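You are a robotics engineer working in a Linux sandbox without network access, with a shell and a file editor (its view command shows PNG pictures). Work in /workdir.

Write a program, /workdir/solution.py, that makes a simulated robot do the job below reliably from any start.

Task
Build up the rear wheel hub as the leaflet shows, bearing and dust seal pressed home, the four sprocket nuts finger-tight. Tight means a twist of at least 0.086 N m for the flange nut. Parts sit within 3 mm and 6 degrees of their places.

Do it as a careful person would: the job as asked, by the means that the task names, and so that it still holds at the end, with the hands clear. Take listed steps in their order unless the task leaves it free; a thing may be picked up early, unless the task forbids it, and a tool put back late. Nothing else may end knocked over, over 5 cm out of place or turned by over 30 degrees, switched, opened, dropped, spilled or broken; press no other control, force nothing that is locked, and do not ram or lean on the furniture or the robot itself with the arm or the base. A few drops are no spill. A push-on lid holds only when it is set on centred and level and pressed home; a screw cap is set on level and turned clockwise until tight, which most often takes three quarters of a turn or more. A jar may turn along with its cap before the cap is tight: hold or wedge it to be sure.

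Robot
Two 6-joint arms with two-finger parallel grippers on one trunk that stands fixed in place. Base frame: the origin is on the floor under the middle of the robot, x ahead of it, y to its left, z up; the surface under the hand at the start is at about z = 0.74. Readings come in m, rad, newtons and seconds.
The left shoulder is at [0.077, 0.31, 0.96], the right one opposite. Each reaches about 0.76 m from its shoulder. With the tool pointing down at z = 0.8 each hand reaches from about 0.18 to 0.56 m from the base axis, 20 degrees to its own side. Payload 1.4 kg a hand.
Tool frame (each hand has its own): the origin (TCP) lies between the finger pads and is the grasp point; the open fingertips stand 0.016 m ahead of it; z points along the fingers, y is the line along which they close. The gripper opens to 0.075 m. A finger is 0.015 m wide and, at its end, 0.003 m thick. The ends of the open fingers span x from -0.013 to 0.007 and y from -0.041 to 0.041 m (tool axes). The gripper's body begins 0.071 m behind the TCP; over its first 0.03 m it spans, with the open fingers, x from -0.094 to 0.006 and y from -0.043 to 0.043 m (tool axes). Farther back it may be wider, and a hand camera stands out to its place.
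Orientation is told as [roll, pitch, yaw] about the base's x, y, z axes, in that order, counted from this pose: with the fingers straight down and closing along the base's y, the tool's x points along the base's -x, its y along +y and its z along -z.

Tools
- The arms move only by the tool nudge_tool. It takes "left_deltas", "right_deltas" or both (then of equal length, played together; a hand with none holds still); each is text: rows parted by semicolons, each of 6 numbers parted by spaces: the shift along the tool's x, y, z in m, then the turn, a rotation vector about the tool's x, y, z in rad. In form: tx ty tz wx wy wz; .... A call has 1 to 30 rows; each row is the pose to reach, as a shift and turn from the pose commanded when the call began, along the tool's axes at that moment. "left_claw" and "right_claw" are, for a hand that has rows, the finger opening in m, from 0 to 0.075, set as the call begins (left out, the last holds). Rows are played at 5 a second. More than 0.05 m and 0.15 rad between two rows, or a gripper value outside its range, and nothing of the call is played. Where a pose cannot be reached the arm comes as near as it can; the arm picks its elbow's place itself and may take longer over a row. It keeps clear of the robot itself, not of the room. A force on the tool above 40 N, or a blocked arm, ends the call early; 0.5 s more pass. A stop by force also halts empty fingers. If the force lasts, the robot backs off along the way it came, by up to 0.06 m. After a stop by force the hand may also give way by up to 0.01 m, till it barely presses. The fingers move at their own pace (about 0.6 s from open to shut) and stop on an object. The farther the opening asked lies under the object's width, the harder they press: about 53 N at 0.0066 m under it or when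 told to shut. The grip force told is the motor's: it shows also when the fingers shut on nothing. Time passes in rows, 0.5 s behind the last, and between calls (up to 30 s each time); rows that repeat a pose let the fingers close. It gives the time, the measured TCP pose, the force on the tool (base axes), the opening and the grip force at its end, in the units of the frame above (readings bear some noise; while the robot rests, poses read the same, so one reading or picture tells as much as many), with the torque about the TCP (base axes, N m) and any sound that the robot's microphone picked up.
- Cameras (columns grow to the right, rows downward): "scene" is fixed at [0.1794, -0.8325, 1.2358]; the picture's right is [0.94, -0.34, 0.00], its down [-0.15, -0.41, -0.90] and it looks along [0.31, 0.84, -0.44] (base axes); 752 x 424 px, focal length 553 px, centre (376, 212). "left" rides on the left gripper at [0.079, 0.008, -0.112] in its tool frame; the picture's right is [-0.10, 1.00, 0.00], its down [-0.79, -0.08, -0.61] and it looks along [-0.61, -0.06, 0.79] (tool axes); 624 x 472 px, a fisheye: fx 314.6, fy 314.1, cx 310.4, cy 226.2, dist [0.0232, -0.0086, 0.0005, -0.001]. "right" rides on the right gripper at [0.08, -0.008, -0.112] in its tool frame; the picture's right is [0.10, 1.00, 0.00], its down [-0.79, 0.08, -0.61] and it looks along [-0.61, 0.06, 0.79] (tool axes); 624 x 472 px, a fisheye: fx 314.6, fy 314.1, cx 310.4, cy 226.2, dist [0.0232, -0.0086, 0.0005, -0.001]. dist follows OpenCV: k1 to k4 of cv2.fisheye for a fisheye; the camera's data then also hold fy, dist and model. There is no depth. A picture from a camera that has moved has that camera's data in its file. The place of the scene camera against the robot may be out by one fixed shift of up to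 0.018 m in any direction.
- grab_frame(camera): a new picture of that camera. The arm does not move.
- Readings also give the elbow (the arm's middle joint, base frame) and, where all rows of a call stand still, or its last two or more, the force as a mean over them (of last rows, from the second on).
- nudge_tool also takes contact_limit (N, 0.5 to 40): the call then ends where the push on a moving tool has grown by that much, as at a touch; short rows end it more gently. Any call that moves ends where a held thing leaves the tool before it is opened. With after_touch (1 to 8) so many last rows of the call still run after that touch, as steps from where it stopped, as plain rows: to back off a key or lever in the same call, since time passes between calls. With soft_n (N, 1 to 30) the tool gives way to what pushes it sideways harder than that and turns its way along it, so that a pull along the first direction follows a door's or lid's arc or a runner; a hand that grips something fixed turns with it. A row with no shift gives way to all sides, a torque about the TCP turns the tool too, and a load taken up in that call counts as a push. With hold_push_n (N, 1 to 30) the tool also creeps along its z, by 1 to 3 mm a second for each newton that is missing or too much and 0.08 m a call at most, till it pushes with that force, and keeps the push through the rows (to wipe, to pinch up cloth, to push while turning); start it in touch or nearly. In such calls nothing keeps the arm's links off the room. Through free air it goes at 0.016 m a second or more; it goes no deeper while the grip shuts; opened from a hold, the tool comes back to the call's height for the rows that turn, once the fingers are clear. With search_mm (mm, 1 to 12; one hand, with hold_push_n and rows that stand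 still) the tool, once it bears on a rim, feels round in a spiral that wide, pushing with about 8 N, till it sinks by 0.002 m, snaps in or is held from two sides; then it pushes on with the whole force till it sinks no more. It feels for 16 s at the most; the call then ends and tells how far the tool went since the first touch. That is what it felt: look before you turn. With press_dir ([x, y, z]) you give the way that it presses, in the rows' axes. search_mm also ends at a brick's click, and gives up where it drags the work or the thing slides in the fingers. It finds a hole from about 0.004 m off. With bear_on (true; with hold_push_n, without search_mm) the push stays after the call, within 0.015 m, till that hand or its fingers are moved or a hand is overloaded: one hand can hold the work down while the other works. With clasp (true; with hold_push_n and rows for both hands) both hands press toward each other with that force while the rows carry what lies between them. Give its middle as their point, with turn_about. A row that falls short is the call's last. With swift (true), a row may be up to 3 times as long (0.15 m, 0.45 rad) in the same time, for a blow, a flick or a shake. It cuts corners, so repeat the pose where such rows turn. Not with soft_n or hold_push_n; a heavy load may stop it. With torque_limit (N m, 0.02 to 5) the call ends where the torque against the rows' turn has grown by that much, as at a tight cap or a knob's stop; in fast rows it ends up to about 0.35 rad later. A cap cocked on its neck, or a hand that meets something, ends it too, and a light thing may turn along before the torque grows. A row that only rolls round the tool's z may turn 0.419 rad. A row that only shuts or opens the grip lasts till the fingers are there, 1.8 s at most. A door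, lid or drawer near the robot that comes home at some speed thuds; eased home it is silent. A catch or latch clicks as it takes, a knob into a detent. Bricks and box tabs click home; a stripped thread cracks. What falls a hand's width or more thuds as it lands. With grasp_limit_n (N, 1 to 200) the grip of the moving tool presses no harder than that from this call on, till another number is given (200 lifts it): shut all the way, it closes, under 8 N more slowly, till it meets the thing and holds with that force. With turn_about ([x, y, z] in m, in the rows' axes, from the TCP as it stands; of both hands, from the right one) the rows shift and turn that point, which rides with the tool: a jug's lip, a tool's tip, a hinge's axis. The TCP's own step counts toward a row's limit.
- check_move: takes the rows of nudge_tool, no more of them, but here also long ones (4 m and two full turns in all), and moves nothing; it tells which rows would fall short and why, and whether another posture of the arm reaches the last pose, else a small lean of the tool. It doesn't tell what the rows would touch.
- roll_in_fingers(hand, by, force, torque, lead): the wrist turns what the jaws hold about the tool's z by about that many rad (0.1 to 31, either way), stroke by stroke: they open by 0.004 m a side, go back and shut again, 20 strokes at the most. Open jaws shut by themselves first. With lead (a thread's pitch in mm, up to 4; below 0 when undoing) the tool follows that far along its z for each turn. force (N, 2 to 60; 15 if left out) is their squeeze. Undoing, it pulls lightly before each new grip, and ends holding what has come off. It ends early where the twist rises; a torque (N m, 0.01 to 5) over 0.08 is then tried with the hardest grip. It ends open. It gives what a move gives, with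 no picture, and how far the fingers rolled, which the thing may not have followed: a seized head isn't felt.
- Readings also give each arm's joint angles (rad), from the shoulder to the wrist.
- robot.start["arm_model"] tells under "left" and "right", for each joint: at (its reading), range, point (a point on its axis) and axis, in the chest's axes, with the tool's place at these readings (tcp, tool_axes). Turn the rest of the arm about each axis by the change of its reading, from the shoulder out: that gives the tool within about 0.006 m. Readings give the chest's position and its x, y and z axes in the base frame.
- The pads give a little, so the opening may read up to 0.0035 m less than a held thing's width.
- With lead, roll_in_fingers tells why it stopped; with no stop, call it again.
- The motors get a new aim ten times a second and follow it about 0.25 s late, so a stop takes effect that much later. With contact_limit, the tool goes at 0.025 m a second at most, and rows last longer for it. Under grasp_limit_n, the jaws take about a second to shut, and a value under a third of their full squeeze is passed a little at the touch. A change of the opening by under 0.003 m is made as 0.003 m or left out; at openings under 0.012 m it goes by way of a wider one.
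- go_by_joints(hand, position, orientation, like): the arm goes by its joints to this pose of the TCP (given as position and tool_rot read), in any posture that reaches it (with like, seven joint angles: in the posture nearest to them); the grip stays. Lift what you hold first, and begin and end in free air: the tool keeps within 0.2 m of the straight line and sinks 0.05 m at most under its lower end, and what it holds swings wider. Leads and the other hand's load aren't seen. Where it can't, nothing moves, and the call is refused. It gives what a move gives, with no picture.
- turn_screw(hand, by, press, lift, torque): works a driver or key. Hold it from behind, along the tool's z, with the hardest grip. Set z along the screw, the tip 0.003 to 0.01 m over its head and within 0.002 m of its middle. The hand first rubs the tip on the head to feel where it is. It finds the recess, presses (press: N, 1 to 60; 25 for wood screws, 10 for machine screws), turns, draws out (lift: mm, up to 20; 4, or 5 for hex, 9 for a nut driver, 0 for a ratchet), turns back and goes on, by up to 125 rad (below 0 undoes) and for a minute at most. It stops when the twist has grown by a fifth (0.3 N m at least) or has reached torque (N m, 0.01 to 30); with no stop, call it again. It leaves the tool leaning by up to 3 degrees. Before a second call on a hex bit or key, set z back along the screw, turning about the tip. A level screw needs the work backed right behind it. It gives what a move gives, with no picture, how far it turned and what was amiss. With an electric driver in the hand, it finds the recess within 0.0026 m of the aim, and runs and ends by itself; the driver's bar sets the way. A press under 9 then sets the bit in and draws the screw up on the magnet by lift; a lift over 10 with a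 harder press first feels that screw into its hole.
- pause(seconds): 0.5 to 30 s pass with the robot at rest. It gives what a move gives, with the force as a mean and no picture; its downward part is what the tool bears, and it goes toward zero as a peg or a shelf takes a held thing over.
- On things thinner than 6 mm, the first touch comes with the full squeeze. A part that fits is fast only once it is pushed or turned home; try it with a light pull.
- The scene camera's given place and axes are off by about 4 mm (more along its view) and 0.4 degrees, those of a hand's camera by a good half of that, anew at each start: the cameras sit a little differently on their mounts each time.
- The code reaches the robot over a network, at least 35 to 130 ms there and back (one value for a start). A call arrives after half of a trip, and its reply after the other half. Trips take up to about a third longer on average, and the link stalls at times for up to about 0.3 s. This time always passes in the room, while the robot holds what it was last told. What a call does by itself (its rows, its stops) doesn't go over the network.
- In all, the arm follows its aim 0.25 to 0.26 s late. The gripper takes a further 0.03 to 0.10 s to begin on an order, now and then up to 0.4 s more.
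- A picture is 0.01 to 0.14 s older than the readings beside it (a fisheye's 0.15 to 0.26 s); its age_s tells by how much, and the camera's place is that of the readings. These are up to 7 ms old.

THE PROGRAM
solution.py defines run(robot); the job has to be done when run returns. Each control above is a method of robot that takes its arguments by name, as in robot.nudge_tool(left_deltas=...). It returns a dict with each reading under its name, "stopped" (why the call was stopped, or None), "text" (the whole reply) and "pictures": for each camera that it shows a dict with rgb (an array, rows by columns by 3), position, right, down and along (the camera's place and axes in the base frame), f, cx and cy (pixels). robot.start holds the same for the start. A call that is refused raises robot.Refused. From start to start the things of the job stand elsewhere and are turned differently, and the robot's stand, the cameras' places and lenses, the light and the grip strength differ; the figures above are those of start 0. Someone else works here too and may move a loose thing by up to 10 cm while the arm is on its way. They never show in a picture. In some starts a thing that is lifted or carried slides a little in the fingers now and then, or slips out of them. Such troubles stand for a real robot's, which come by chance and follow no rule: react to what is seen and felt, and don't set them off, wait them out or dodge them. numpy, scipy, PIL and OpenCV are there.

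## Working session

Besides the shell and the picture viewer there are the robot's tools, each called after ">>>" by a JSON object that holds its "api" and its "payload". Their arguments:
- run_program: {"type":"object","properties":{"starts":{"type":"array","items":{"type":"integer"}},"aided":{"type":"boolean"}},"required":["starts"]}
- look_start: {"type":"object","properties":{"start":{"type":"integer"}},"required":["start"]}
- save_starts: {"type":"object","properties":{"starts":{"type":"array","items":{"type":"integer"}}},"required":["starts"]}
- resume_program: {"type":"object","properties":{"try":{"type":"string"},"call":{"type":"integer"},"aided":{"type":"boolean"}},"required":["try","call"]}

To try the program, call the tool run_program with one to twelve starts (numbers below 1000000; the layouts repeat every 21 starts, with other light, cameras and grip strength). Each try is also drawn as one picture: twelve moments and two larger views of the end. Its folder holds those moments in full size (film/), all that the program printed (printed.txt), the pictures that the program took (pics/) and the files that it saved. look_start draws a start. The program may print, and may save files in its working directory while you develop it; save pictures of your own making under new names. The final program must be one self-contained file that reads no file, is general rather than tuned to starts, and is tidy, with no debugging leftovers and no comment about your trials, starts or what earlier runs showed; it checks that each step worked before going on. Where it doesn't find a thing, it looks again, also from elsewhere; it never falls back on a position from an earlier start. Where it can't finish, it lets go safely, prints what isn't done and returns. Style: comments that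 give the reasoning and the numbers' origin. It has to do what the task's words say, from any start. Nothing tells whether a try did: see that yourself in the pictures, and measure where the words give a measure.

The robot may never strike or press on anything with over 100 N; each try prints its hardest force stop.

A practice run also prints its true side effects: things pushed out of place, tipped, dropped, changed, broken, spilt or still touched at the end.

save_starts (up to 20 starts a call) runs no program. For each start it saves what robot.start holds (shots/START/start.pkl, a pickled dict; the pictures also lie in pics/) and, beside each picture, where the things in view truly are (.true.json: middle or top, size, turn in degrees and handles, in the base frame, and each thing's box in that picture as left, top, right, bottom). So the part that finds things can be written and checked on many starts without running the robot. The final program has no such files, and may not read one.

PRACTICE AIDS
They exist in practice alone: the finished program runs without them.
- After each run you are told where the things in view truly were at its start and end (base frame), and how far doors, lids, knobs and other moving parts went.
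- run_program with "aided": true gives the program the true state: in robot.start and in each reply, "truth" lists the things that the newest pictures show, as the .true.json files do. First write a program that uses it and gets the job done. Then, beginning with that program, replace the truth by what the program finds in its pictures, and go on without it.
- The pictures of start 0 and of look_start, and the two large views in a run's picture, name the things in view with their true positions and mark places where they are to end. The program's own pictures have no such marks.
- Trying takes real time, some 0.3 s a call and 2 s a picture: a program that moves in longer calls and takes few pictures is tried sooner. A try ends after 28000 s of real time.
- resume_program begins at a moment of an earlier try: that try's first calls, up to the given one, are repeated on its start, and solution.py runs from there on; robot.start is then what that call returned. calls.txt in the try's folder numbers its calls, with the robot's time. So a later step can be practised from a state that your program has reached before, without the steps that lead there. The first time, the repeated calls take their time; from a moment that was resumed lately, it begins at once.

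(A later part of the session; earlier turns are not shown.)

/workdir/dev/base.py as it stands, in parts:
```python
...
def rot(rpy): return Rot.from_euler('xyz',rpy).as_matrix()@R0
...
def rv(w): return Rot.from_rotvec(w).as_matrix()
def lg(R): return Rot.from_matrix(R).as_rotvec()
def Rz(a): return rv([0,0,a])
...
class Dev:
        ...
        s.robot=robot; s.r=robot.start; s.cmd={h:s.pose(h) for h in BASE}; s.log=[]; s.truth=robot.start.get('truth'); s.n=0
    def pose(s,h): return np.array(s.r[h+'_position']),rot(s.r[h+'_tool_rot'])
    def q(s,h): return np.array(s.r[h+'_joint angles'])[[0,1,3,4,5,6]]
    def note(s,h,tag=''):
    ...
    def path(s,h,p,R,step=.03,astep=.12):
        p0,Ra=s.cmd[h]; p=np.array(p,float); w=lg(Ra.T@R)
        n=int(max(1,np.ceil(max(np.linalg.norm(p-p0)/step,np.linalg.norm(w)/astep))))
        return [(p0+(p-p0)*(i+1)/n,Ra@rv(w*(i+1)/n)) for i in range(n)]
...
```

View /workdir/v/m.png

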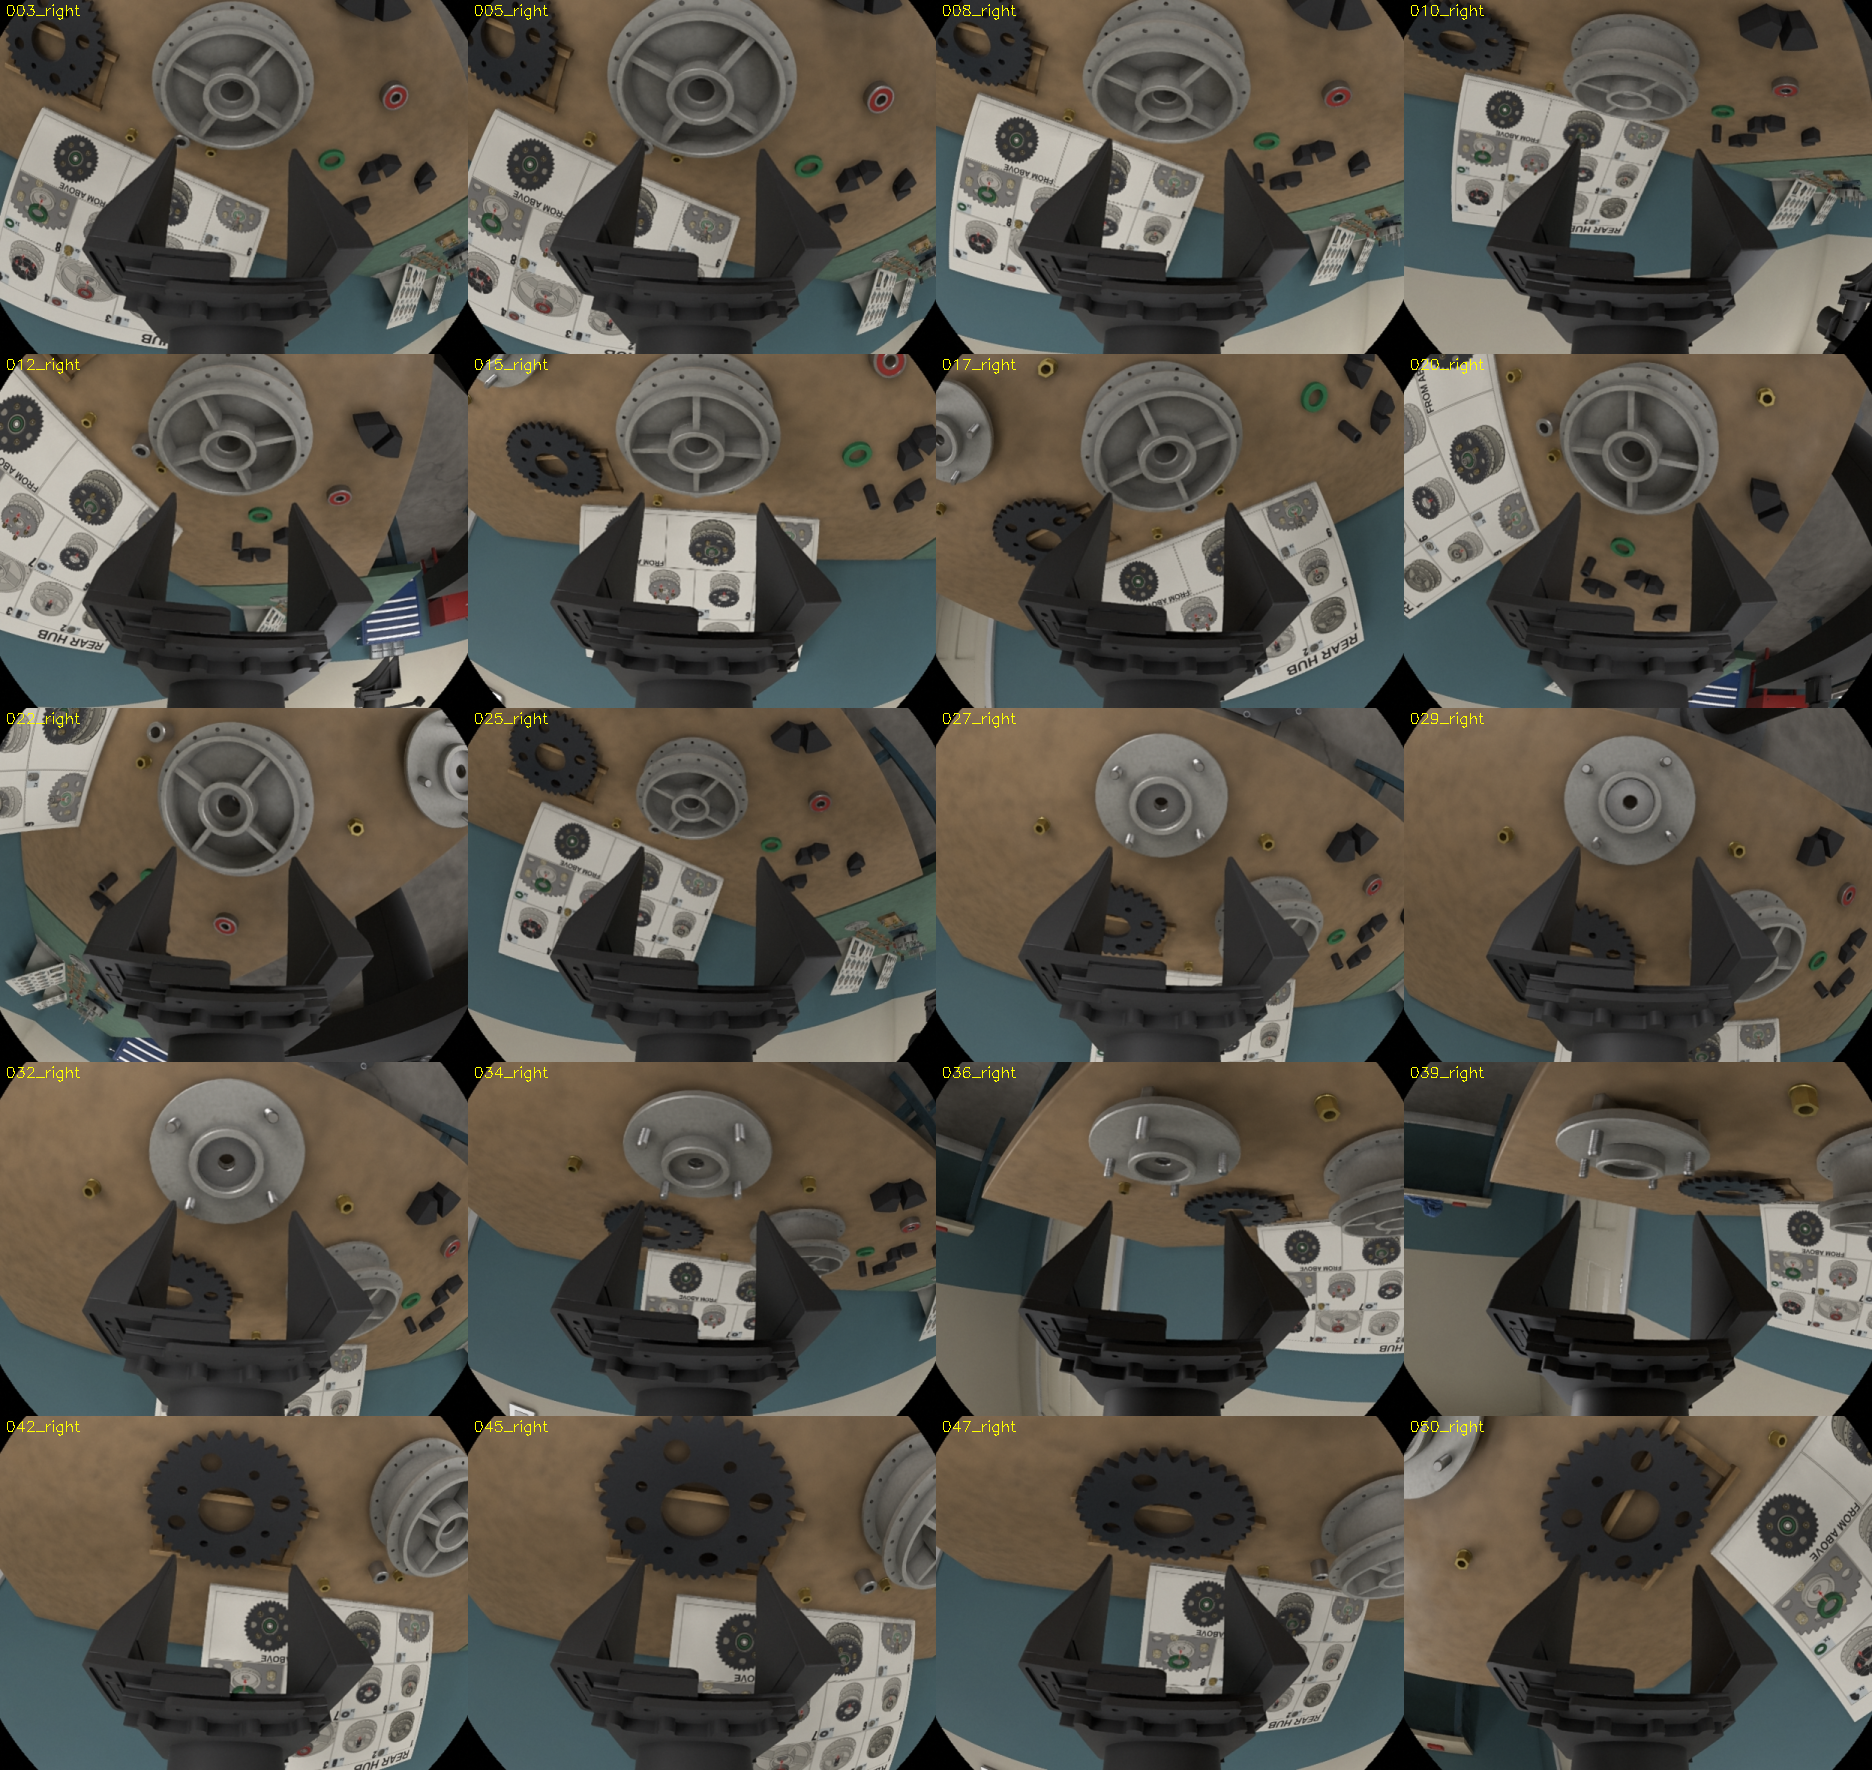

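```bash
cd /workdir; cat > crop.py <<'EOF'
import sys,cv2,numpy as np
# crop.py out cols scale file:x0,y0,x1,y1 ...
out,cols,sc=sys.argv[1],int(sys.argv[2]),float(sys.argv[3]); ims=[]
for a in sys.argv[4:]:
    f,b=a.split(':'); x0,y0,x1,y1=map(int,b.split(','))
    im=cv2.resize(cv2.imread(f)[y0:y1,x0:x1],None,fx=sc,fy=sc,interpolation=cv2.INTER_CUBIC); ims.append(im)
H=max(i.shape[0] for i in ims); W=max(i.shape[1] for i in ims); rows=(len(ims)+cols-1)//cols
M=np.zeros((H*rows,W*cols,3),np.uint8)
for k,im in enumerate(ims): M[k//cols*H:k//cols*H+im.shape[0],k%cols*W:k%cols*W+im.shape[1]]=im
cv2.imwrite(out,M)
EOF
P=runs/004_start0/pics; python3 crop.py v/m.png 2 3 $P/005_right.png:170,0,450,220 $P/010_right.png:170,0,450,220 $P/032_right.png:170,0,450,220 $P/039_right.png:170,0,450,220; python3 -c "
import cv2
cv2.imwrite('v/l.png',cv2.resize(cv2.imread('$P/056_right.png')[::-1,::-1],None,fx=2,fy=2,interpolation=cv2.INTER_CUBIC))"
```

```text
(no output)
```

View /workdir/v/m.png

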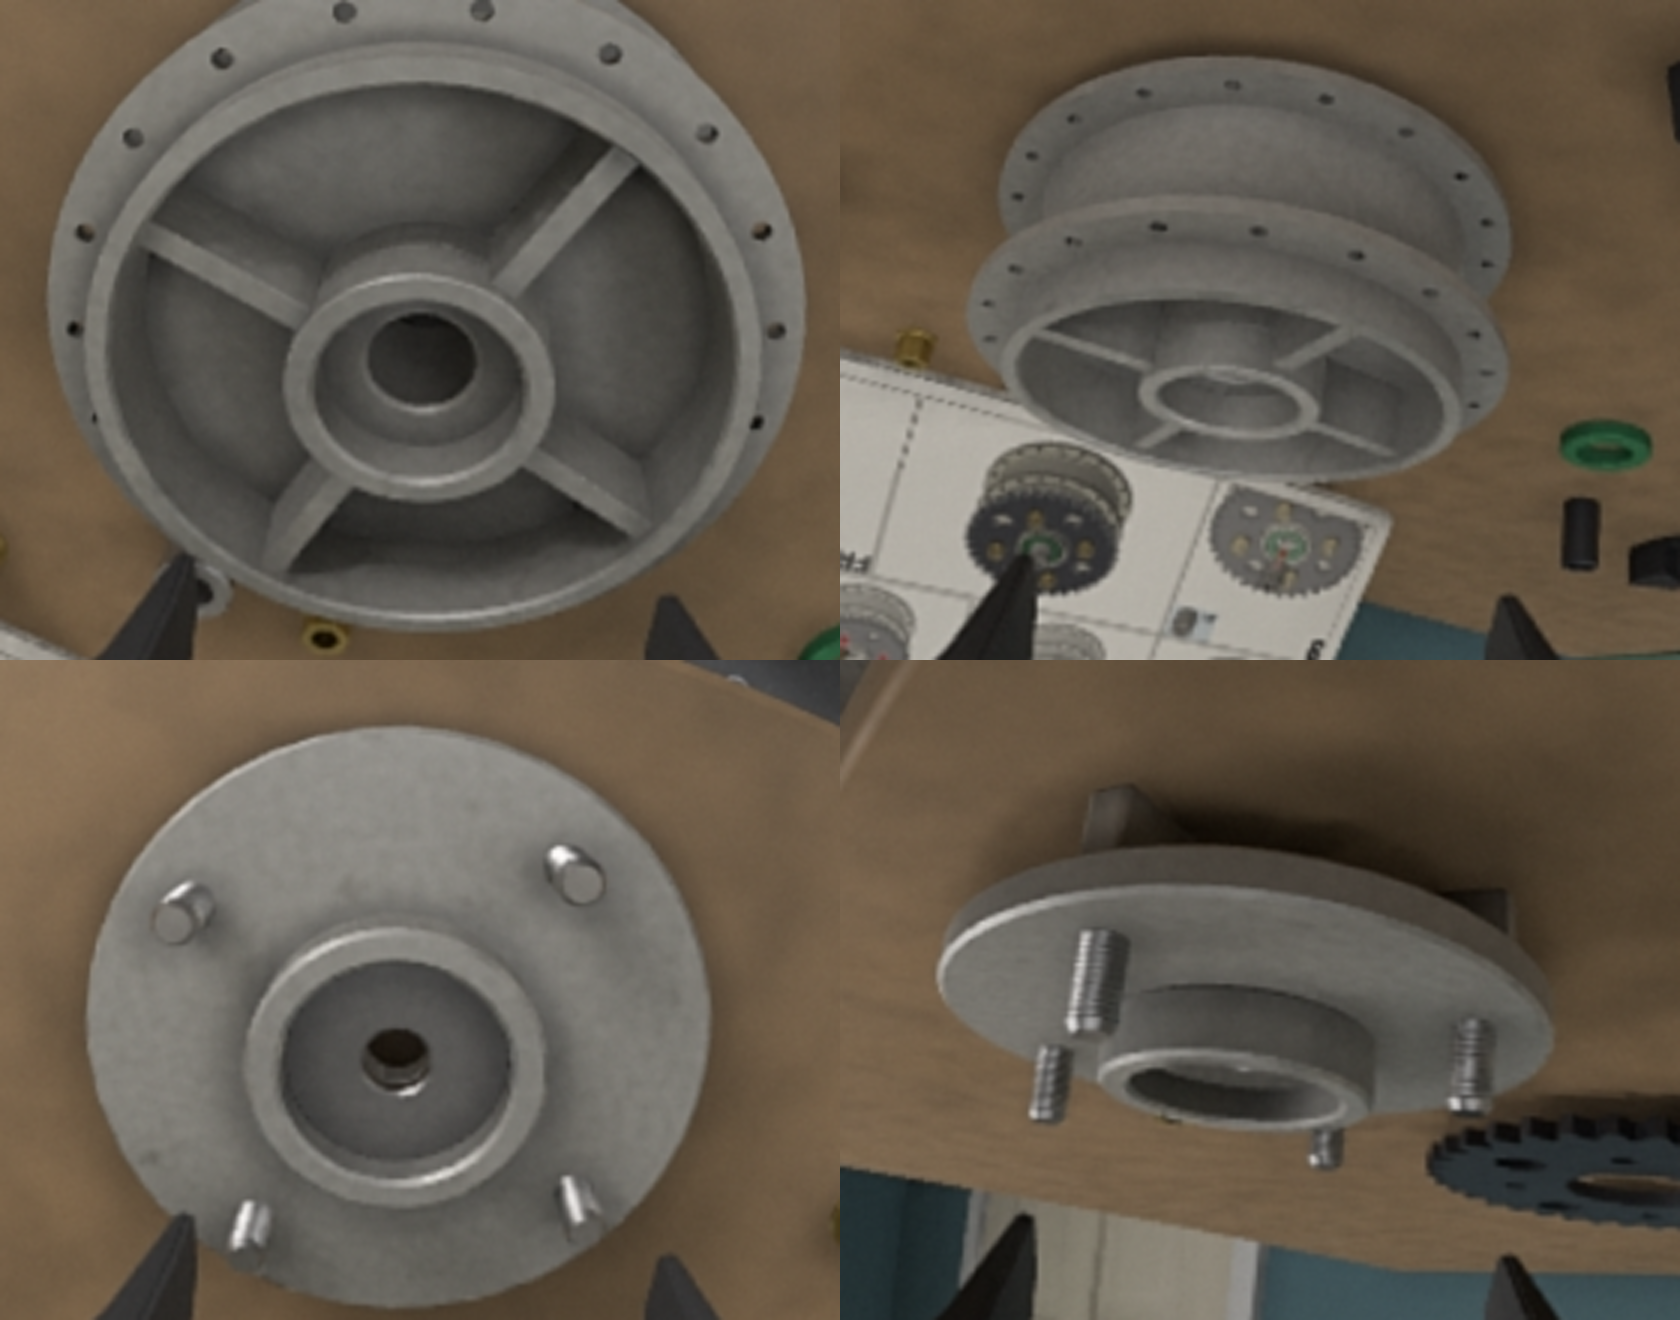

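View /workdir/v/l.png

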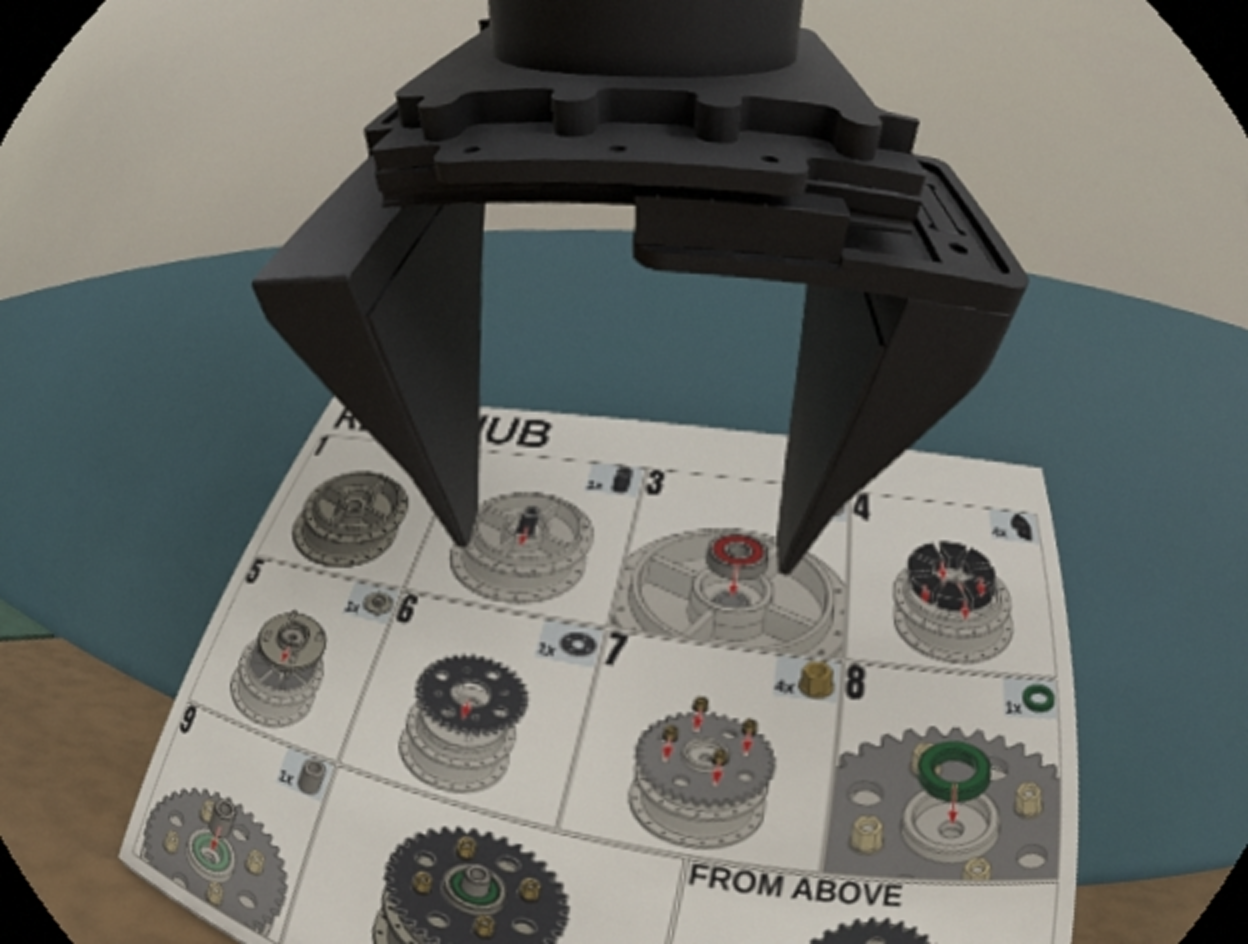

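```bash
cd /workdir
cat > dev/cal.py <<'EOF'
"""offline calibration: curves with free dimensions, per-picture poses"""
import sys; sys.path.insert(0,'/workdir/dev')
from base import *
from scipy.ndimage import map_coordinates
from scipy.optimize import least_squares
def camR(p):
    M=np.c_[p['right'],p['down'],p['along']]; u,_,v=np.linalg.svd(M); return u@v
def proj(p,X):
    if 'dist' not in p: return X[...,:2]/X[...,2:]*p['f']+[p['cx'],p['cy']]
    r=np.hypot(X[...,0],X[...,1])+1e-12; t=np.arctan2(r,X[...,2]); k=p['dist']; t2=t*t
    s=t*(1+t2*(k[0]+t2*(k[1]+t2*(k[2]+t2*k[3]))))/r
    return np.stack([X[...,0]*s*p['f']+p['cx'],X[...,1]*s*p['fy']+p['cy']],-1)
def circ(r,z,n=90,c=(0,0)):
    a=np.arange(n)*2*np.pi/n
    return np.c_[c[0]+r*np.cos(a),c[1]+r*np.sin(a),np.full(n,z)],np.c_[-np.sin(a),np.cos(a),0*a]
def line(a,b,n=10):
    a,b=np.array(a,float),np.array(b,float); s=(np.arange(n)+.5)[:,None]/n
    return a+(b-a)*s,np.tile((b-a)/np.linalg.norm(b-a),(n,1))
def x4(c,k=4):
    return np.vstack([c[0]@Rz(i*2*np.pi/k).T for i in range(k)]),np.vstack([c[1]@Rz(i*2*np.pi/k).T for i in range(k)])
STEPS=np.r_[np.arange(.0012,.02,.001),np.arange(.02,.13,.002)]
def visible(P,eye,solid):
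    d=eye-P; d/=np.linalg.norm(d,axis=1)[:,None]
    return ~solid(P[:,None]+d[:,None]*STEPS[:,None]).any(1)
def search(img,uv,n,w):
    s=np.arange(-w-1,w+1.01,.5); t=np.c_[-n[:,1],n[:,0]]
    v=0
    for o in(-1,0,1):
        q=(uv[:,None]+n[:,None]*s[:,None]+o*t[:,None]).astype(np.float32)
        v=v+cv2.remap(img,q[...,0],q[...,1],cv2.INTER_CUBIC)/3
    g=np.linalg.norm(v[:,2:]-v[:,:-2],axis=2); s=s[1:-1]
    pk=(g[:,1:-1]>=g[:,:-2])&(g[:,1:-1]>g[:,2:])
    sc=np.where(pk,g[:,1:-1]*np.exp(-.5*(s[1:-1]/w*1.3)**2),0); i=sc.argmax(1)+1; k=np.arange(len(i))
    a,b,c=g[k,i-1],g[k,i],g[k,i+1]
    return s[i]+.25*(a-c)/np.minimum(a-2*b+c,-1e-6),np.where(sc.max(1)>0,b,0)
def gripmask(pic):
    m=np.zeros(pic['rgb'].shape[:2],np.uint8)
    P=np.array([[234,178],[238,300],[380,330],[380,190],[396,192],[505,325],[450,472],[160,472],[105,325],[200,205]])
    cv2.fillPoly(m,[P],1); return m
def calib(views,curves,solid,par,free,widths=(10,8,5,4,3,2,2,2,1.5,1.5),fixpose=False,out=None):
    for v in views: v['img']=cv2.GaussianBlur(v['pic']['rgb'].astype(np.float32),(0,0),.6)
    for it,w in enumerate(widths):
        C=curves(par); P=np.vstack([c[0] for c in C.values()]); T=np.vstack([c[1] for c in C.values()]); lab=np.concatenate([[k]*len(c[0]) for k,c in C.items()])
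        fr=free if it>=3 else []
        dP=[(np.vstack([c[0] for c in curves({**par,k:par[k]+1e-5}).values()])-P)/1e-5 for k in fr]
        nv=len(views); H=np.zeros((6*nv+len(fr),)*2); g=np.zeros(len(H)); allr=[]
        for i,v in enumerate(views):
            R,t,p=v['R'],v['t'],v['pic']; vis=visible(P,-R.T@t,lambda X:solid(X,par))
            X=P@R.T+t; uv=proj(p,X); tt=proj(p,X+1e-4*T@R.T)-uv; tt/=np.linalg.norm(tt,axis=1)[:,None]; n=np.c_[-tt[:,1],tt[:,0]]
            hh,ww=p['rgb'].shape[:2]; vis&=(uv[:,0]>4)&(uv[:,1]>4)&(uv[:,0]<ww-5)&(uv[:,1]<hh-5)
            m=v.get('mask',gripmask(p)); vis[vis]&=m[uv[vis,1].astype(int),uv[vis,0].astype(int)]==0
            e,s=search(v['img'],uv,n,w); wt=vis*np.clip(s/8,0,1)/(1+(e/(.3*w))**2)
            N=np.stack([((proj(p,X+1e-5*a)-uv)*n).sum(1)/1e-5 for a in np.eye(3)],1)
            J=np.c_[N,np.cross(X-t,N)]
            if fr: J=np.c_[J,np.stack([(N*(d@R.T)).sum(1) for d in dP],1)]
            ix=np.r_[6*i:6*i+6,6*nv:6*nv+len(fr)]
            H[np.ix_(ix,ix)]+=(J*wt[:,None]).T@J; g[ix]+=J.T@(wt*e)
            v.update(uv=uv[vis],e=e[vis],s=s[vis],n=n[vis],lab=lab[vis])
        H+=np.diag(np.r_[np.tile([1e4]*3+[3e3 if it<3 else 10]*3,nv),[1e6]*len(fr)])
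        x=np.linalg.solve(H,g)
        for i,v in enumerate(views): v['t']=v['t']+x[6*i:6*i+3]; v['R']=rv(x[6*i+3:6*i+6])@v['R']
        for k,d in zip(fr,x[6*nv:]): par[k]+=d
    lab=np.concatenate([v['lab'] for v in views]); e=np.concatenate([v['e'] for v in views]); s=np.concatenate([v['s'] for v in views])
    print({k:round(v*1e3,2) for k,v in par.items()})
    for k in C:
        m=lab==k
        if m.any(): print(k,m.sum(),'bias %.2f mad %.2f str %.1f'%(np.median(e[m]),np.median(abs(e[m])),np.median(s[m])),end=' | ')
    print()
    if out:
        ims=[]
        for v in views[:6]:
            c=v['uv'].mean(0); hw=int(max(40,np.ptp(v['uv'],axis=0).max()/2+8)); sc=300/hw
            M=np.array([[sc,0,300-c[0]*sc],[0,sc,300-c[1]*sc]]); im=cv2.warpAffine(v['pic']['rgb'][...,::-1].copy(),M,(600,600),flags=cv2.INTER_CUBIC)
            for u,e in zip(v['uv'],v['e']): cv2.circle(im,tuple(((u@M[:,:2].T+M[:,2])*16).astype(int)),20,(0,255,0) if abs(e)<.6 else (0,0,255),-1,cv2.LINE_AA,4)
            ims.append(im)
        while len(ims)%3: ims.append(ims[0]*0)
        cv2.imwrite(out,np.vstack([np.hstack(ims[i:i+3]) for i in range(0,len(ims),3)]))
    return par
def mkviews(log,tag,name,k=0,dz=None):
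    V=[]
    for e in log:
        if e['tag']!=tag: continue
        th=[t for t in e['truth'] if name in t['name']][k]; p=e['pic']; Rc=camR(p)
        o=np.r_[th['centre'][:2],th['foot_top_z'][0]]; Ro=Rz(np.radians(th['yaw']))
        V.append(dict(pic=p,R=Rc.T@Ro,t=Rc.T@(o-p['position']),o=o,Ro=Ro,e_=e))
    return V
def report(V):
    for v in V:
        p=v['pic']; e=v['e_']; h=e['cam']; Rc=camR(p); Rt=v['Ro']@v['R'].T; ct=v['o']-Rt@v['t']
        pr,Rr=np.array(e['r'][h+'_position']),rot(e['r'][h+'_tool_rot'])
        D=Rt@Rc.T; tcp=ct+D@(pr-p['position'])
        print('q',np.array(e['r'][h+'_joint angles'])[[0,1,3,4,5,6]].round(2),'rot w',np.degrees(lg(D)).round(2),'tool',np.degrees(Rr.T@lg(D)).round(2),'dTCP',((tcp-pr)*1e3).round(1),'dcam',((ct-p['position'])*1e3).round(1))
EOF
cat > dev/cal_hub.py <<'EOF'
from cal import *
log=pickle.load(open('/workdir/runs/004_start0/log.pkl','rb'))
par=dict(rf=.072,zf1=.050,zf0=.046,zl1=.008,zl0=.004,ro=.062,ri=.057,H=.062,zb=.062,rb=.024,rs=.0185,zs=.050,rh=.010,zr=.058,wr=.0025,zp=.038)
def curves(p):
    C=dict(f1=circ(p['rf'],p['zf1']),f0=circ(p['rf'],p['zf0']),l1=circ(p['rf'],p['zl1']),l0=circ(p['rf'],p['zl0']),o=circ(p['ro'],p['H']),i=circ(p['ri'],p['H']),b=circ(p['rb'],p['zb'],50),s=circ(p['rs'],p['zb'],50),h=circ(p['rh'],p['zs'],30),sf=circ(p['rs'],p['zs'],30),pf=circ(p['ri'],p['zp'],60))
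    C['r1']=x4(line([.027,p['wr'],p['zr']],[.054,p['wr'],p['zr']])); C['r2']=x4(line([.027,-p['wr'],p['zr']],[.054,-p['wr'],p['zr']]))
    return C
def solid(X,p):
    r=np.hypot(X[...,0],X[...,1]); z=X[...,2]; e=2e-4
    ring=lambda a,b,c,d:(r>a+e)&(r<b-e)&(z>c+e)&(z<d-e)
    return ring(p['ri'],p['ro'],0,p['H'])|ring(p['rh'],p['ro'],0,p['zp'])|ring(p['ri'],p['rf'],p['zf0'],p['zf1'])|ring(p['ri'],p['rf'],p['zl0'],p['zl1'])|ring(p['rs'],p['rb'],0,p['zb'])|ring(p['rh'],p['rb'],0,p['zs'])|(ring(p['rs'],p['ro'],0,p['zr'])&(np.minimum(abs(X[...,0]),abs(X[...,1]))<p['wr']-e))
if __name__=='__main__':
    V=mkviews(log,'hub','hub')
    calib(V,curves,solid,par,[k for k in par if k not in('rf','H')],widths=(14,10,8,6,5,4,3,3,2,2,2,1.5,1.5),out='/workdir/v/m.png'); report(V)
EOF
cd dev; python3 cal_hub.py
```

```text
{'rf': 72.0, 'zf1': np.float64(50.28), 'zf0': np.float64(46.52), 'zl1': np.float64(6.82), 'zl0': np.float64(6.82), 'ro': np.float64(60.53), 'ri': np.float64(56.26), 'H': 62.0, 'zb': np.float64(61.53), 'rb': np.float64(24.06), 'rs': np.float64(18.86), 'zs': np.float64(49.66), 'rh': np.float64(10.02), 'zr': np.float64(59.13), 'wr': np.float64(2.58), 'zp': np.float64(37.81)}
f1 734 bias 0.04 mad 0.18 str 19.9 | f0 296 bias -0.06 mad 0.22 str 19.9 | l1 269 bias 0.00 mad 0.15 str 29.4 | l0 269 bias 0.00 mad 0.15 str 29.4 | o 896 bias 0.08 mad 0.31 str 19.2 | i 899 bias -0.06 mad 0.48 str 31.4 | b 500 bias 0.03 mad 0.26 str 32.7 | s 500 bias -0.13 mad 0.31 str 34.3 | h 259 bias 0.00 mad 0.23 str 37.5 | sf 139 bias 0.78 mad 0.90 str 12.3 | pf 271 bias -0.08 mad 0.52 str 4.8 | r1 399 bias -0.01 mad 0.13 str 36.2 | r2 400 bias 0.00 mad 0.11 str 33.1 | 
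q [0.48 0.97 0.78 1.18 1.58 0.02] rot w [-0.71 -0.88  3.11] tool [ 0.36 -0.48 -3.26] dTCP [-0.4 -3.7 -0.7] dcam [ 1.  -7.2 -1.3]
q [0.48 1.1  0.63 1.2  1.58 0.02] rot w [-0.81 -0.77  3.2 ] tool [ 0.39 -0.35 -3.35] dTCP [-0.5 -3.3 -1.1] dcam [ 1.2 -6.8 -1.5]
q [0.48 0.56 1.58 0.51 1.58 0.02] rot w [-1.42 -1.35  2.96] tool [ 0.26 -0.58 -3.5 ] dTCP [-1.7 -4.2 -1.2] dcam [ 0.1 -8.2 -2.1]
q [ 0.49  0.15  2.26 -0.06  1.59  0.02] rot w [-2.19 -1.84  2.31] tool [ 0.3  -0.65 -3.6 ] dTCP [-1.9 -3.4 -1.5] dcam [ 0.2 -7.3 -2.6]
q [ 0.43  0.68  1.32  0.8   1.34 -0.59] rot w [-0.68 -1.6   3.27] tool [ 0.3  -0.21 -3.68] dTCP [ 0.9 -2.1 -0.5] dcam [ 5.  -4.1 -0.6]
q [0.53 0.73 1.24 0.84 1.81 0.62] rot w [-1.35 -0.5   3.19] tool [-0.09 -0.65 -3.44] dTCP [-3.6 -2.2 -1. ] dcam [-4.4 -7.1 -2.1]
q [0.38 0.73 1.27 0.85 1.56 0.91] rot w [-1.22 -0.92  3.3 ] tool [ 0.01 -0.59 -3.6 ] dTCP [-5.3  0.7 -1. ] dcam [-7.8 -3.2 -3. ]
q [ 0.57  0.69  1.35  0.82  1.6  -0.89] rot w [-0.91 -0.53  3.26] tool [ 0.1   0.04 -3.42] dTCP [ 3.3 -2.2  0.2] dcam [ 7.7 -2.2  1.5]
q [ 0.59  0.58  1.57  0.7   1.61 -1.48] rot w [-1.05 -0.47  3.22] tool [-0.06  0.17 -3.41] dTCP [ 4.1 -0.1  1.5] dcam [7.7 2.8 3. ]
q [0.49 0.35 1.56 0.84 1.58 0.01] rot w [-1.14 -1.26  3.32] tool [ 0.2  -0.61 -3.67] dTCP [-2.8 -1.4 -0.3] dcam [-0.8 -5.7 -1.2]
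```

View /workdir/v/m.png

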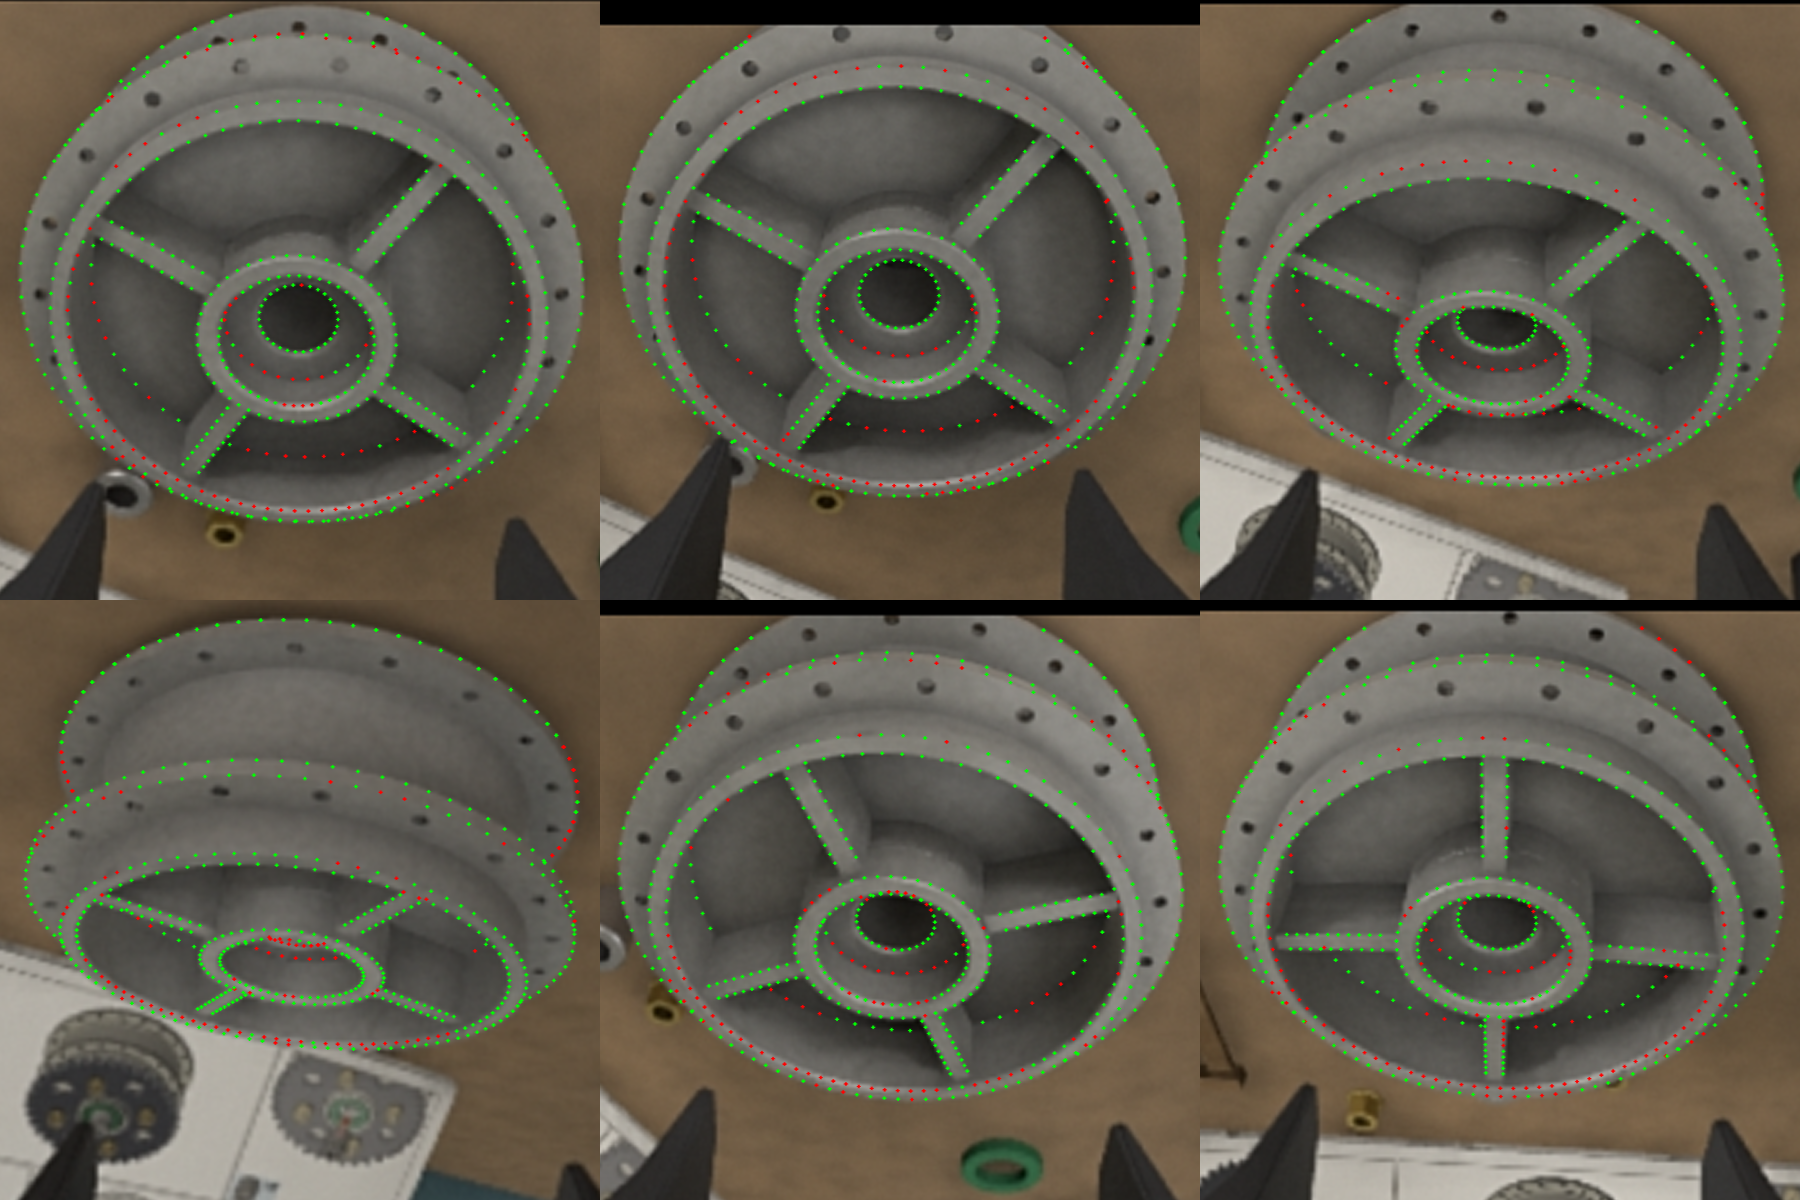

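```bash
cd /workdir/dev; sed -i 's/{k:round(v\*1e3,2) for k,v in par.items()}/{k:round(float(v)*1e3,2) for k,v in par.items()}/' cal.py; cat > cal_car.py <<'EOF'
from cal import *
log=pickle.load(open('/workdir/runs/004_start0/log.pkl','rb'))
par=dict(rp=.058,z0=.019,z1=.026,rb=.025,zb=.039,rs=.0195,zs=.030,rh=.006,R=.044,rt=.0037,H=.041,a=0.)
def curves(p):
    C=dict(p1=circ(p['rp'],p['z1']),p0=circ(p['rp'],p['z0']),b=circ(p['rb'],p['zb'],50),bf=circ(p['rb'],p['z1'],50),s=circ(p['rs'],p['zb'],50),h=circ(p['rh'],p['zs'],20),sf=circ(p['rs'],p['zs'],30))
    c=p['R']*np.array([np.cos(p['a']+A0),np.sin(p['a']+A0)])
    C['t']=x4(circ(p['rt'],p['H'],16,c)); C['tf']=x4(circ(.004,p['z1'],16,c))
    return C
def solid(X,p):
    r=np.hypot(X[...,0],X[...,1]); z=X[...,2]; e=2e-4
    ring=lambda a,b,c,d:(r>a+e)&(r<b-e)&(z>c+e)&(z<d-e)
    a=(np.arctan2(X[...,1],X[...,0])-A0+np.pi/4)%(np.pi/2)-np.pi/4
    return ring(p['rh'],p['rp'],p['z0'],p['z1'])|ring(p['rs'],p['rb'],p['z0'],p['zb'])|ring(p['rh'],p['rb'],p['z0'],p['zs'])|((np.hypot(r*np.cos(a)-p['R'],r*np.sin(a))<.0038)&(z<p['H']-e)&(z>p['z0']))
A0=np.pi/4
if __name__=='__main__':
    V=mkviews(log,'car','carrier')
    for v in V:
        D=rv([0,0,0.06]); p=v['pic']; e=v['e_']; Rr=rot(e['r']['right_tool_rot']); pr=np.array(e['r']['right_position'])
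        D=Rr@rv([0.004,-0.008,-.06])@Rr.T; ax=pr-.044*Rr[:,0]; c=ax+D@(p['position']-ax); Rc=D@camR(p)
        v['R']=Rc.T@v['Ro']; v['t']=Rc.T@(v['o']-c)
    calib(V,curves,solid,par,[k for k in par if k not in('rp','H','a')],widths=(14,10,8,6,6,5,5,4,4,3,3,2,2,2,1.5,1.5),out='/workdir/v/m.png'); report(V)
EOF
python3 cal_car.py
```

```text
{'rp': 58.0, 'z0': 19.24, 'z1': 25.39, 'rb': 25.8, 'zb': 38.06, 'rs': 20.14, 'zs': 30.61, 'rh': 5.92, 'R': 45.31, 'rt': 3.1, 'H': 41.0, 'a': 0.0}
p1 505 bias -0.01 mad 0.16 str 29.2 | p0 147 bias -0.03 mad 0.13 str 27.7 | b 300 bias 0.09 mad 0.27 str 23.6 | bf 108 bias -0.62 mad 0.84 str 5.9 | s 300 bias -0.10 mad 0.34 str 36.3 | h 109 bias -0.02 mad 0.20 str 40.6 | sf 104 bias 0.16 mad 0.51 str 18.6 | t 384 bias -0.10 mad 0.70 str 19.7 | tf 206 bias -0.26 mad 0.60 str 15.0 | 
q [0.16 0.51 1.72 0.9  1.57 0.06] rot w [ 0.03 -0.49  4.07] tool [-0.02 -0.5  -4.07] dTCP [-1.9 -0.8  3.2] dcam [-1.5 -6.5  2.5]
q [0.15 0.9  1.17 1.36 1.56 0.05] rot w [ 0.71 -0.86  3.74] tool [ 0.48 -0.95 -3.76] dTCP [-0.   0.2  2.4] dcam [-1.1 -4.2  1.6]
q [0.15 0.62 1.69 0.84 1.57 0.05] rot w [ 0.26 -0.46  3.25] tool [-0.19 -0.47 -3.26] dTCP [-1.8 -1.9  2.4] dcam [-1.7 -6.8  1.7]
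q [0.17 0.1  2.41 0.14 1.6  0.06] rot w [-1.31 -0.69  1.35] tool [ 0.58 -0.56 -1.84] dTCP [-3.  -2.5  1.9] dcam [-3.3 -4.   0.9]
q [0.43 0.22 2.31 0.32 2.22 1.13] rot w [-1.55  0.85  5.02] tool [-1.94 -0.48 -4.93] dTCP [-5.4 -0.1  0.7] dcam [-12.4  -8.2  -0.1]
q [0.57 0.39 2.18 0.56 2.47 1.56] rot w [-0.9   1.62  1.65] tool [-0.13  0.13 -2.47] dTCP [-3.6  0.8 -0.1] dcam [-6.6 -1.5  0.5]
```

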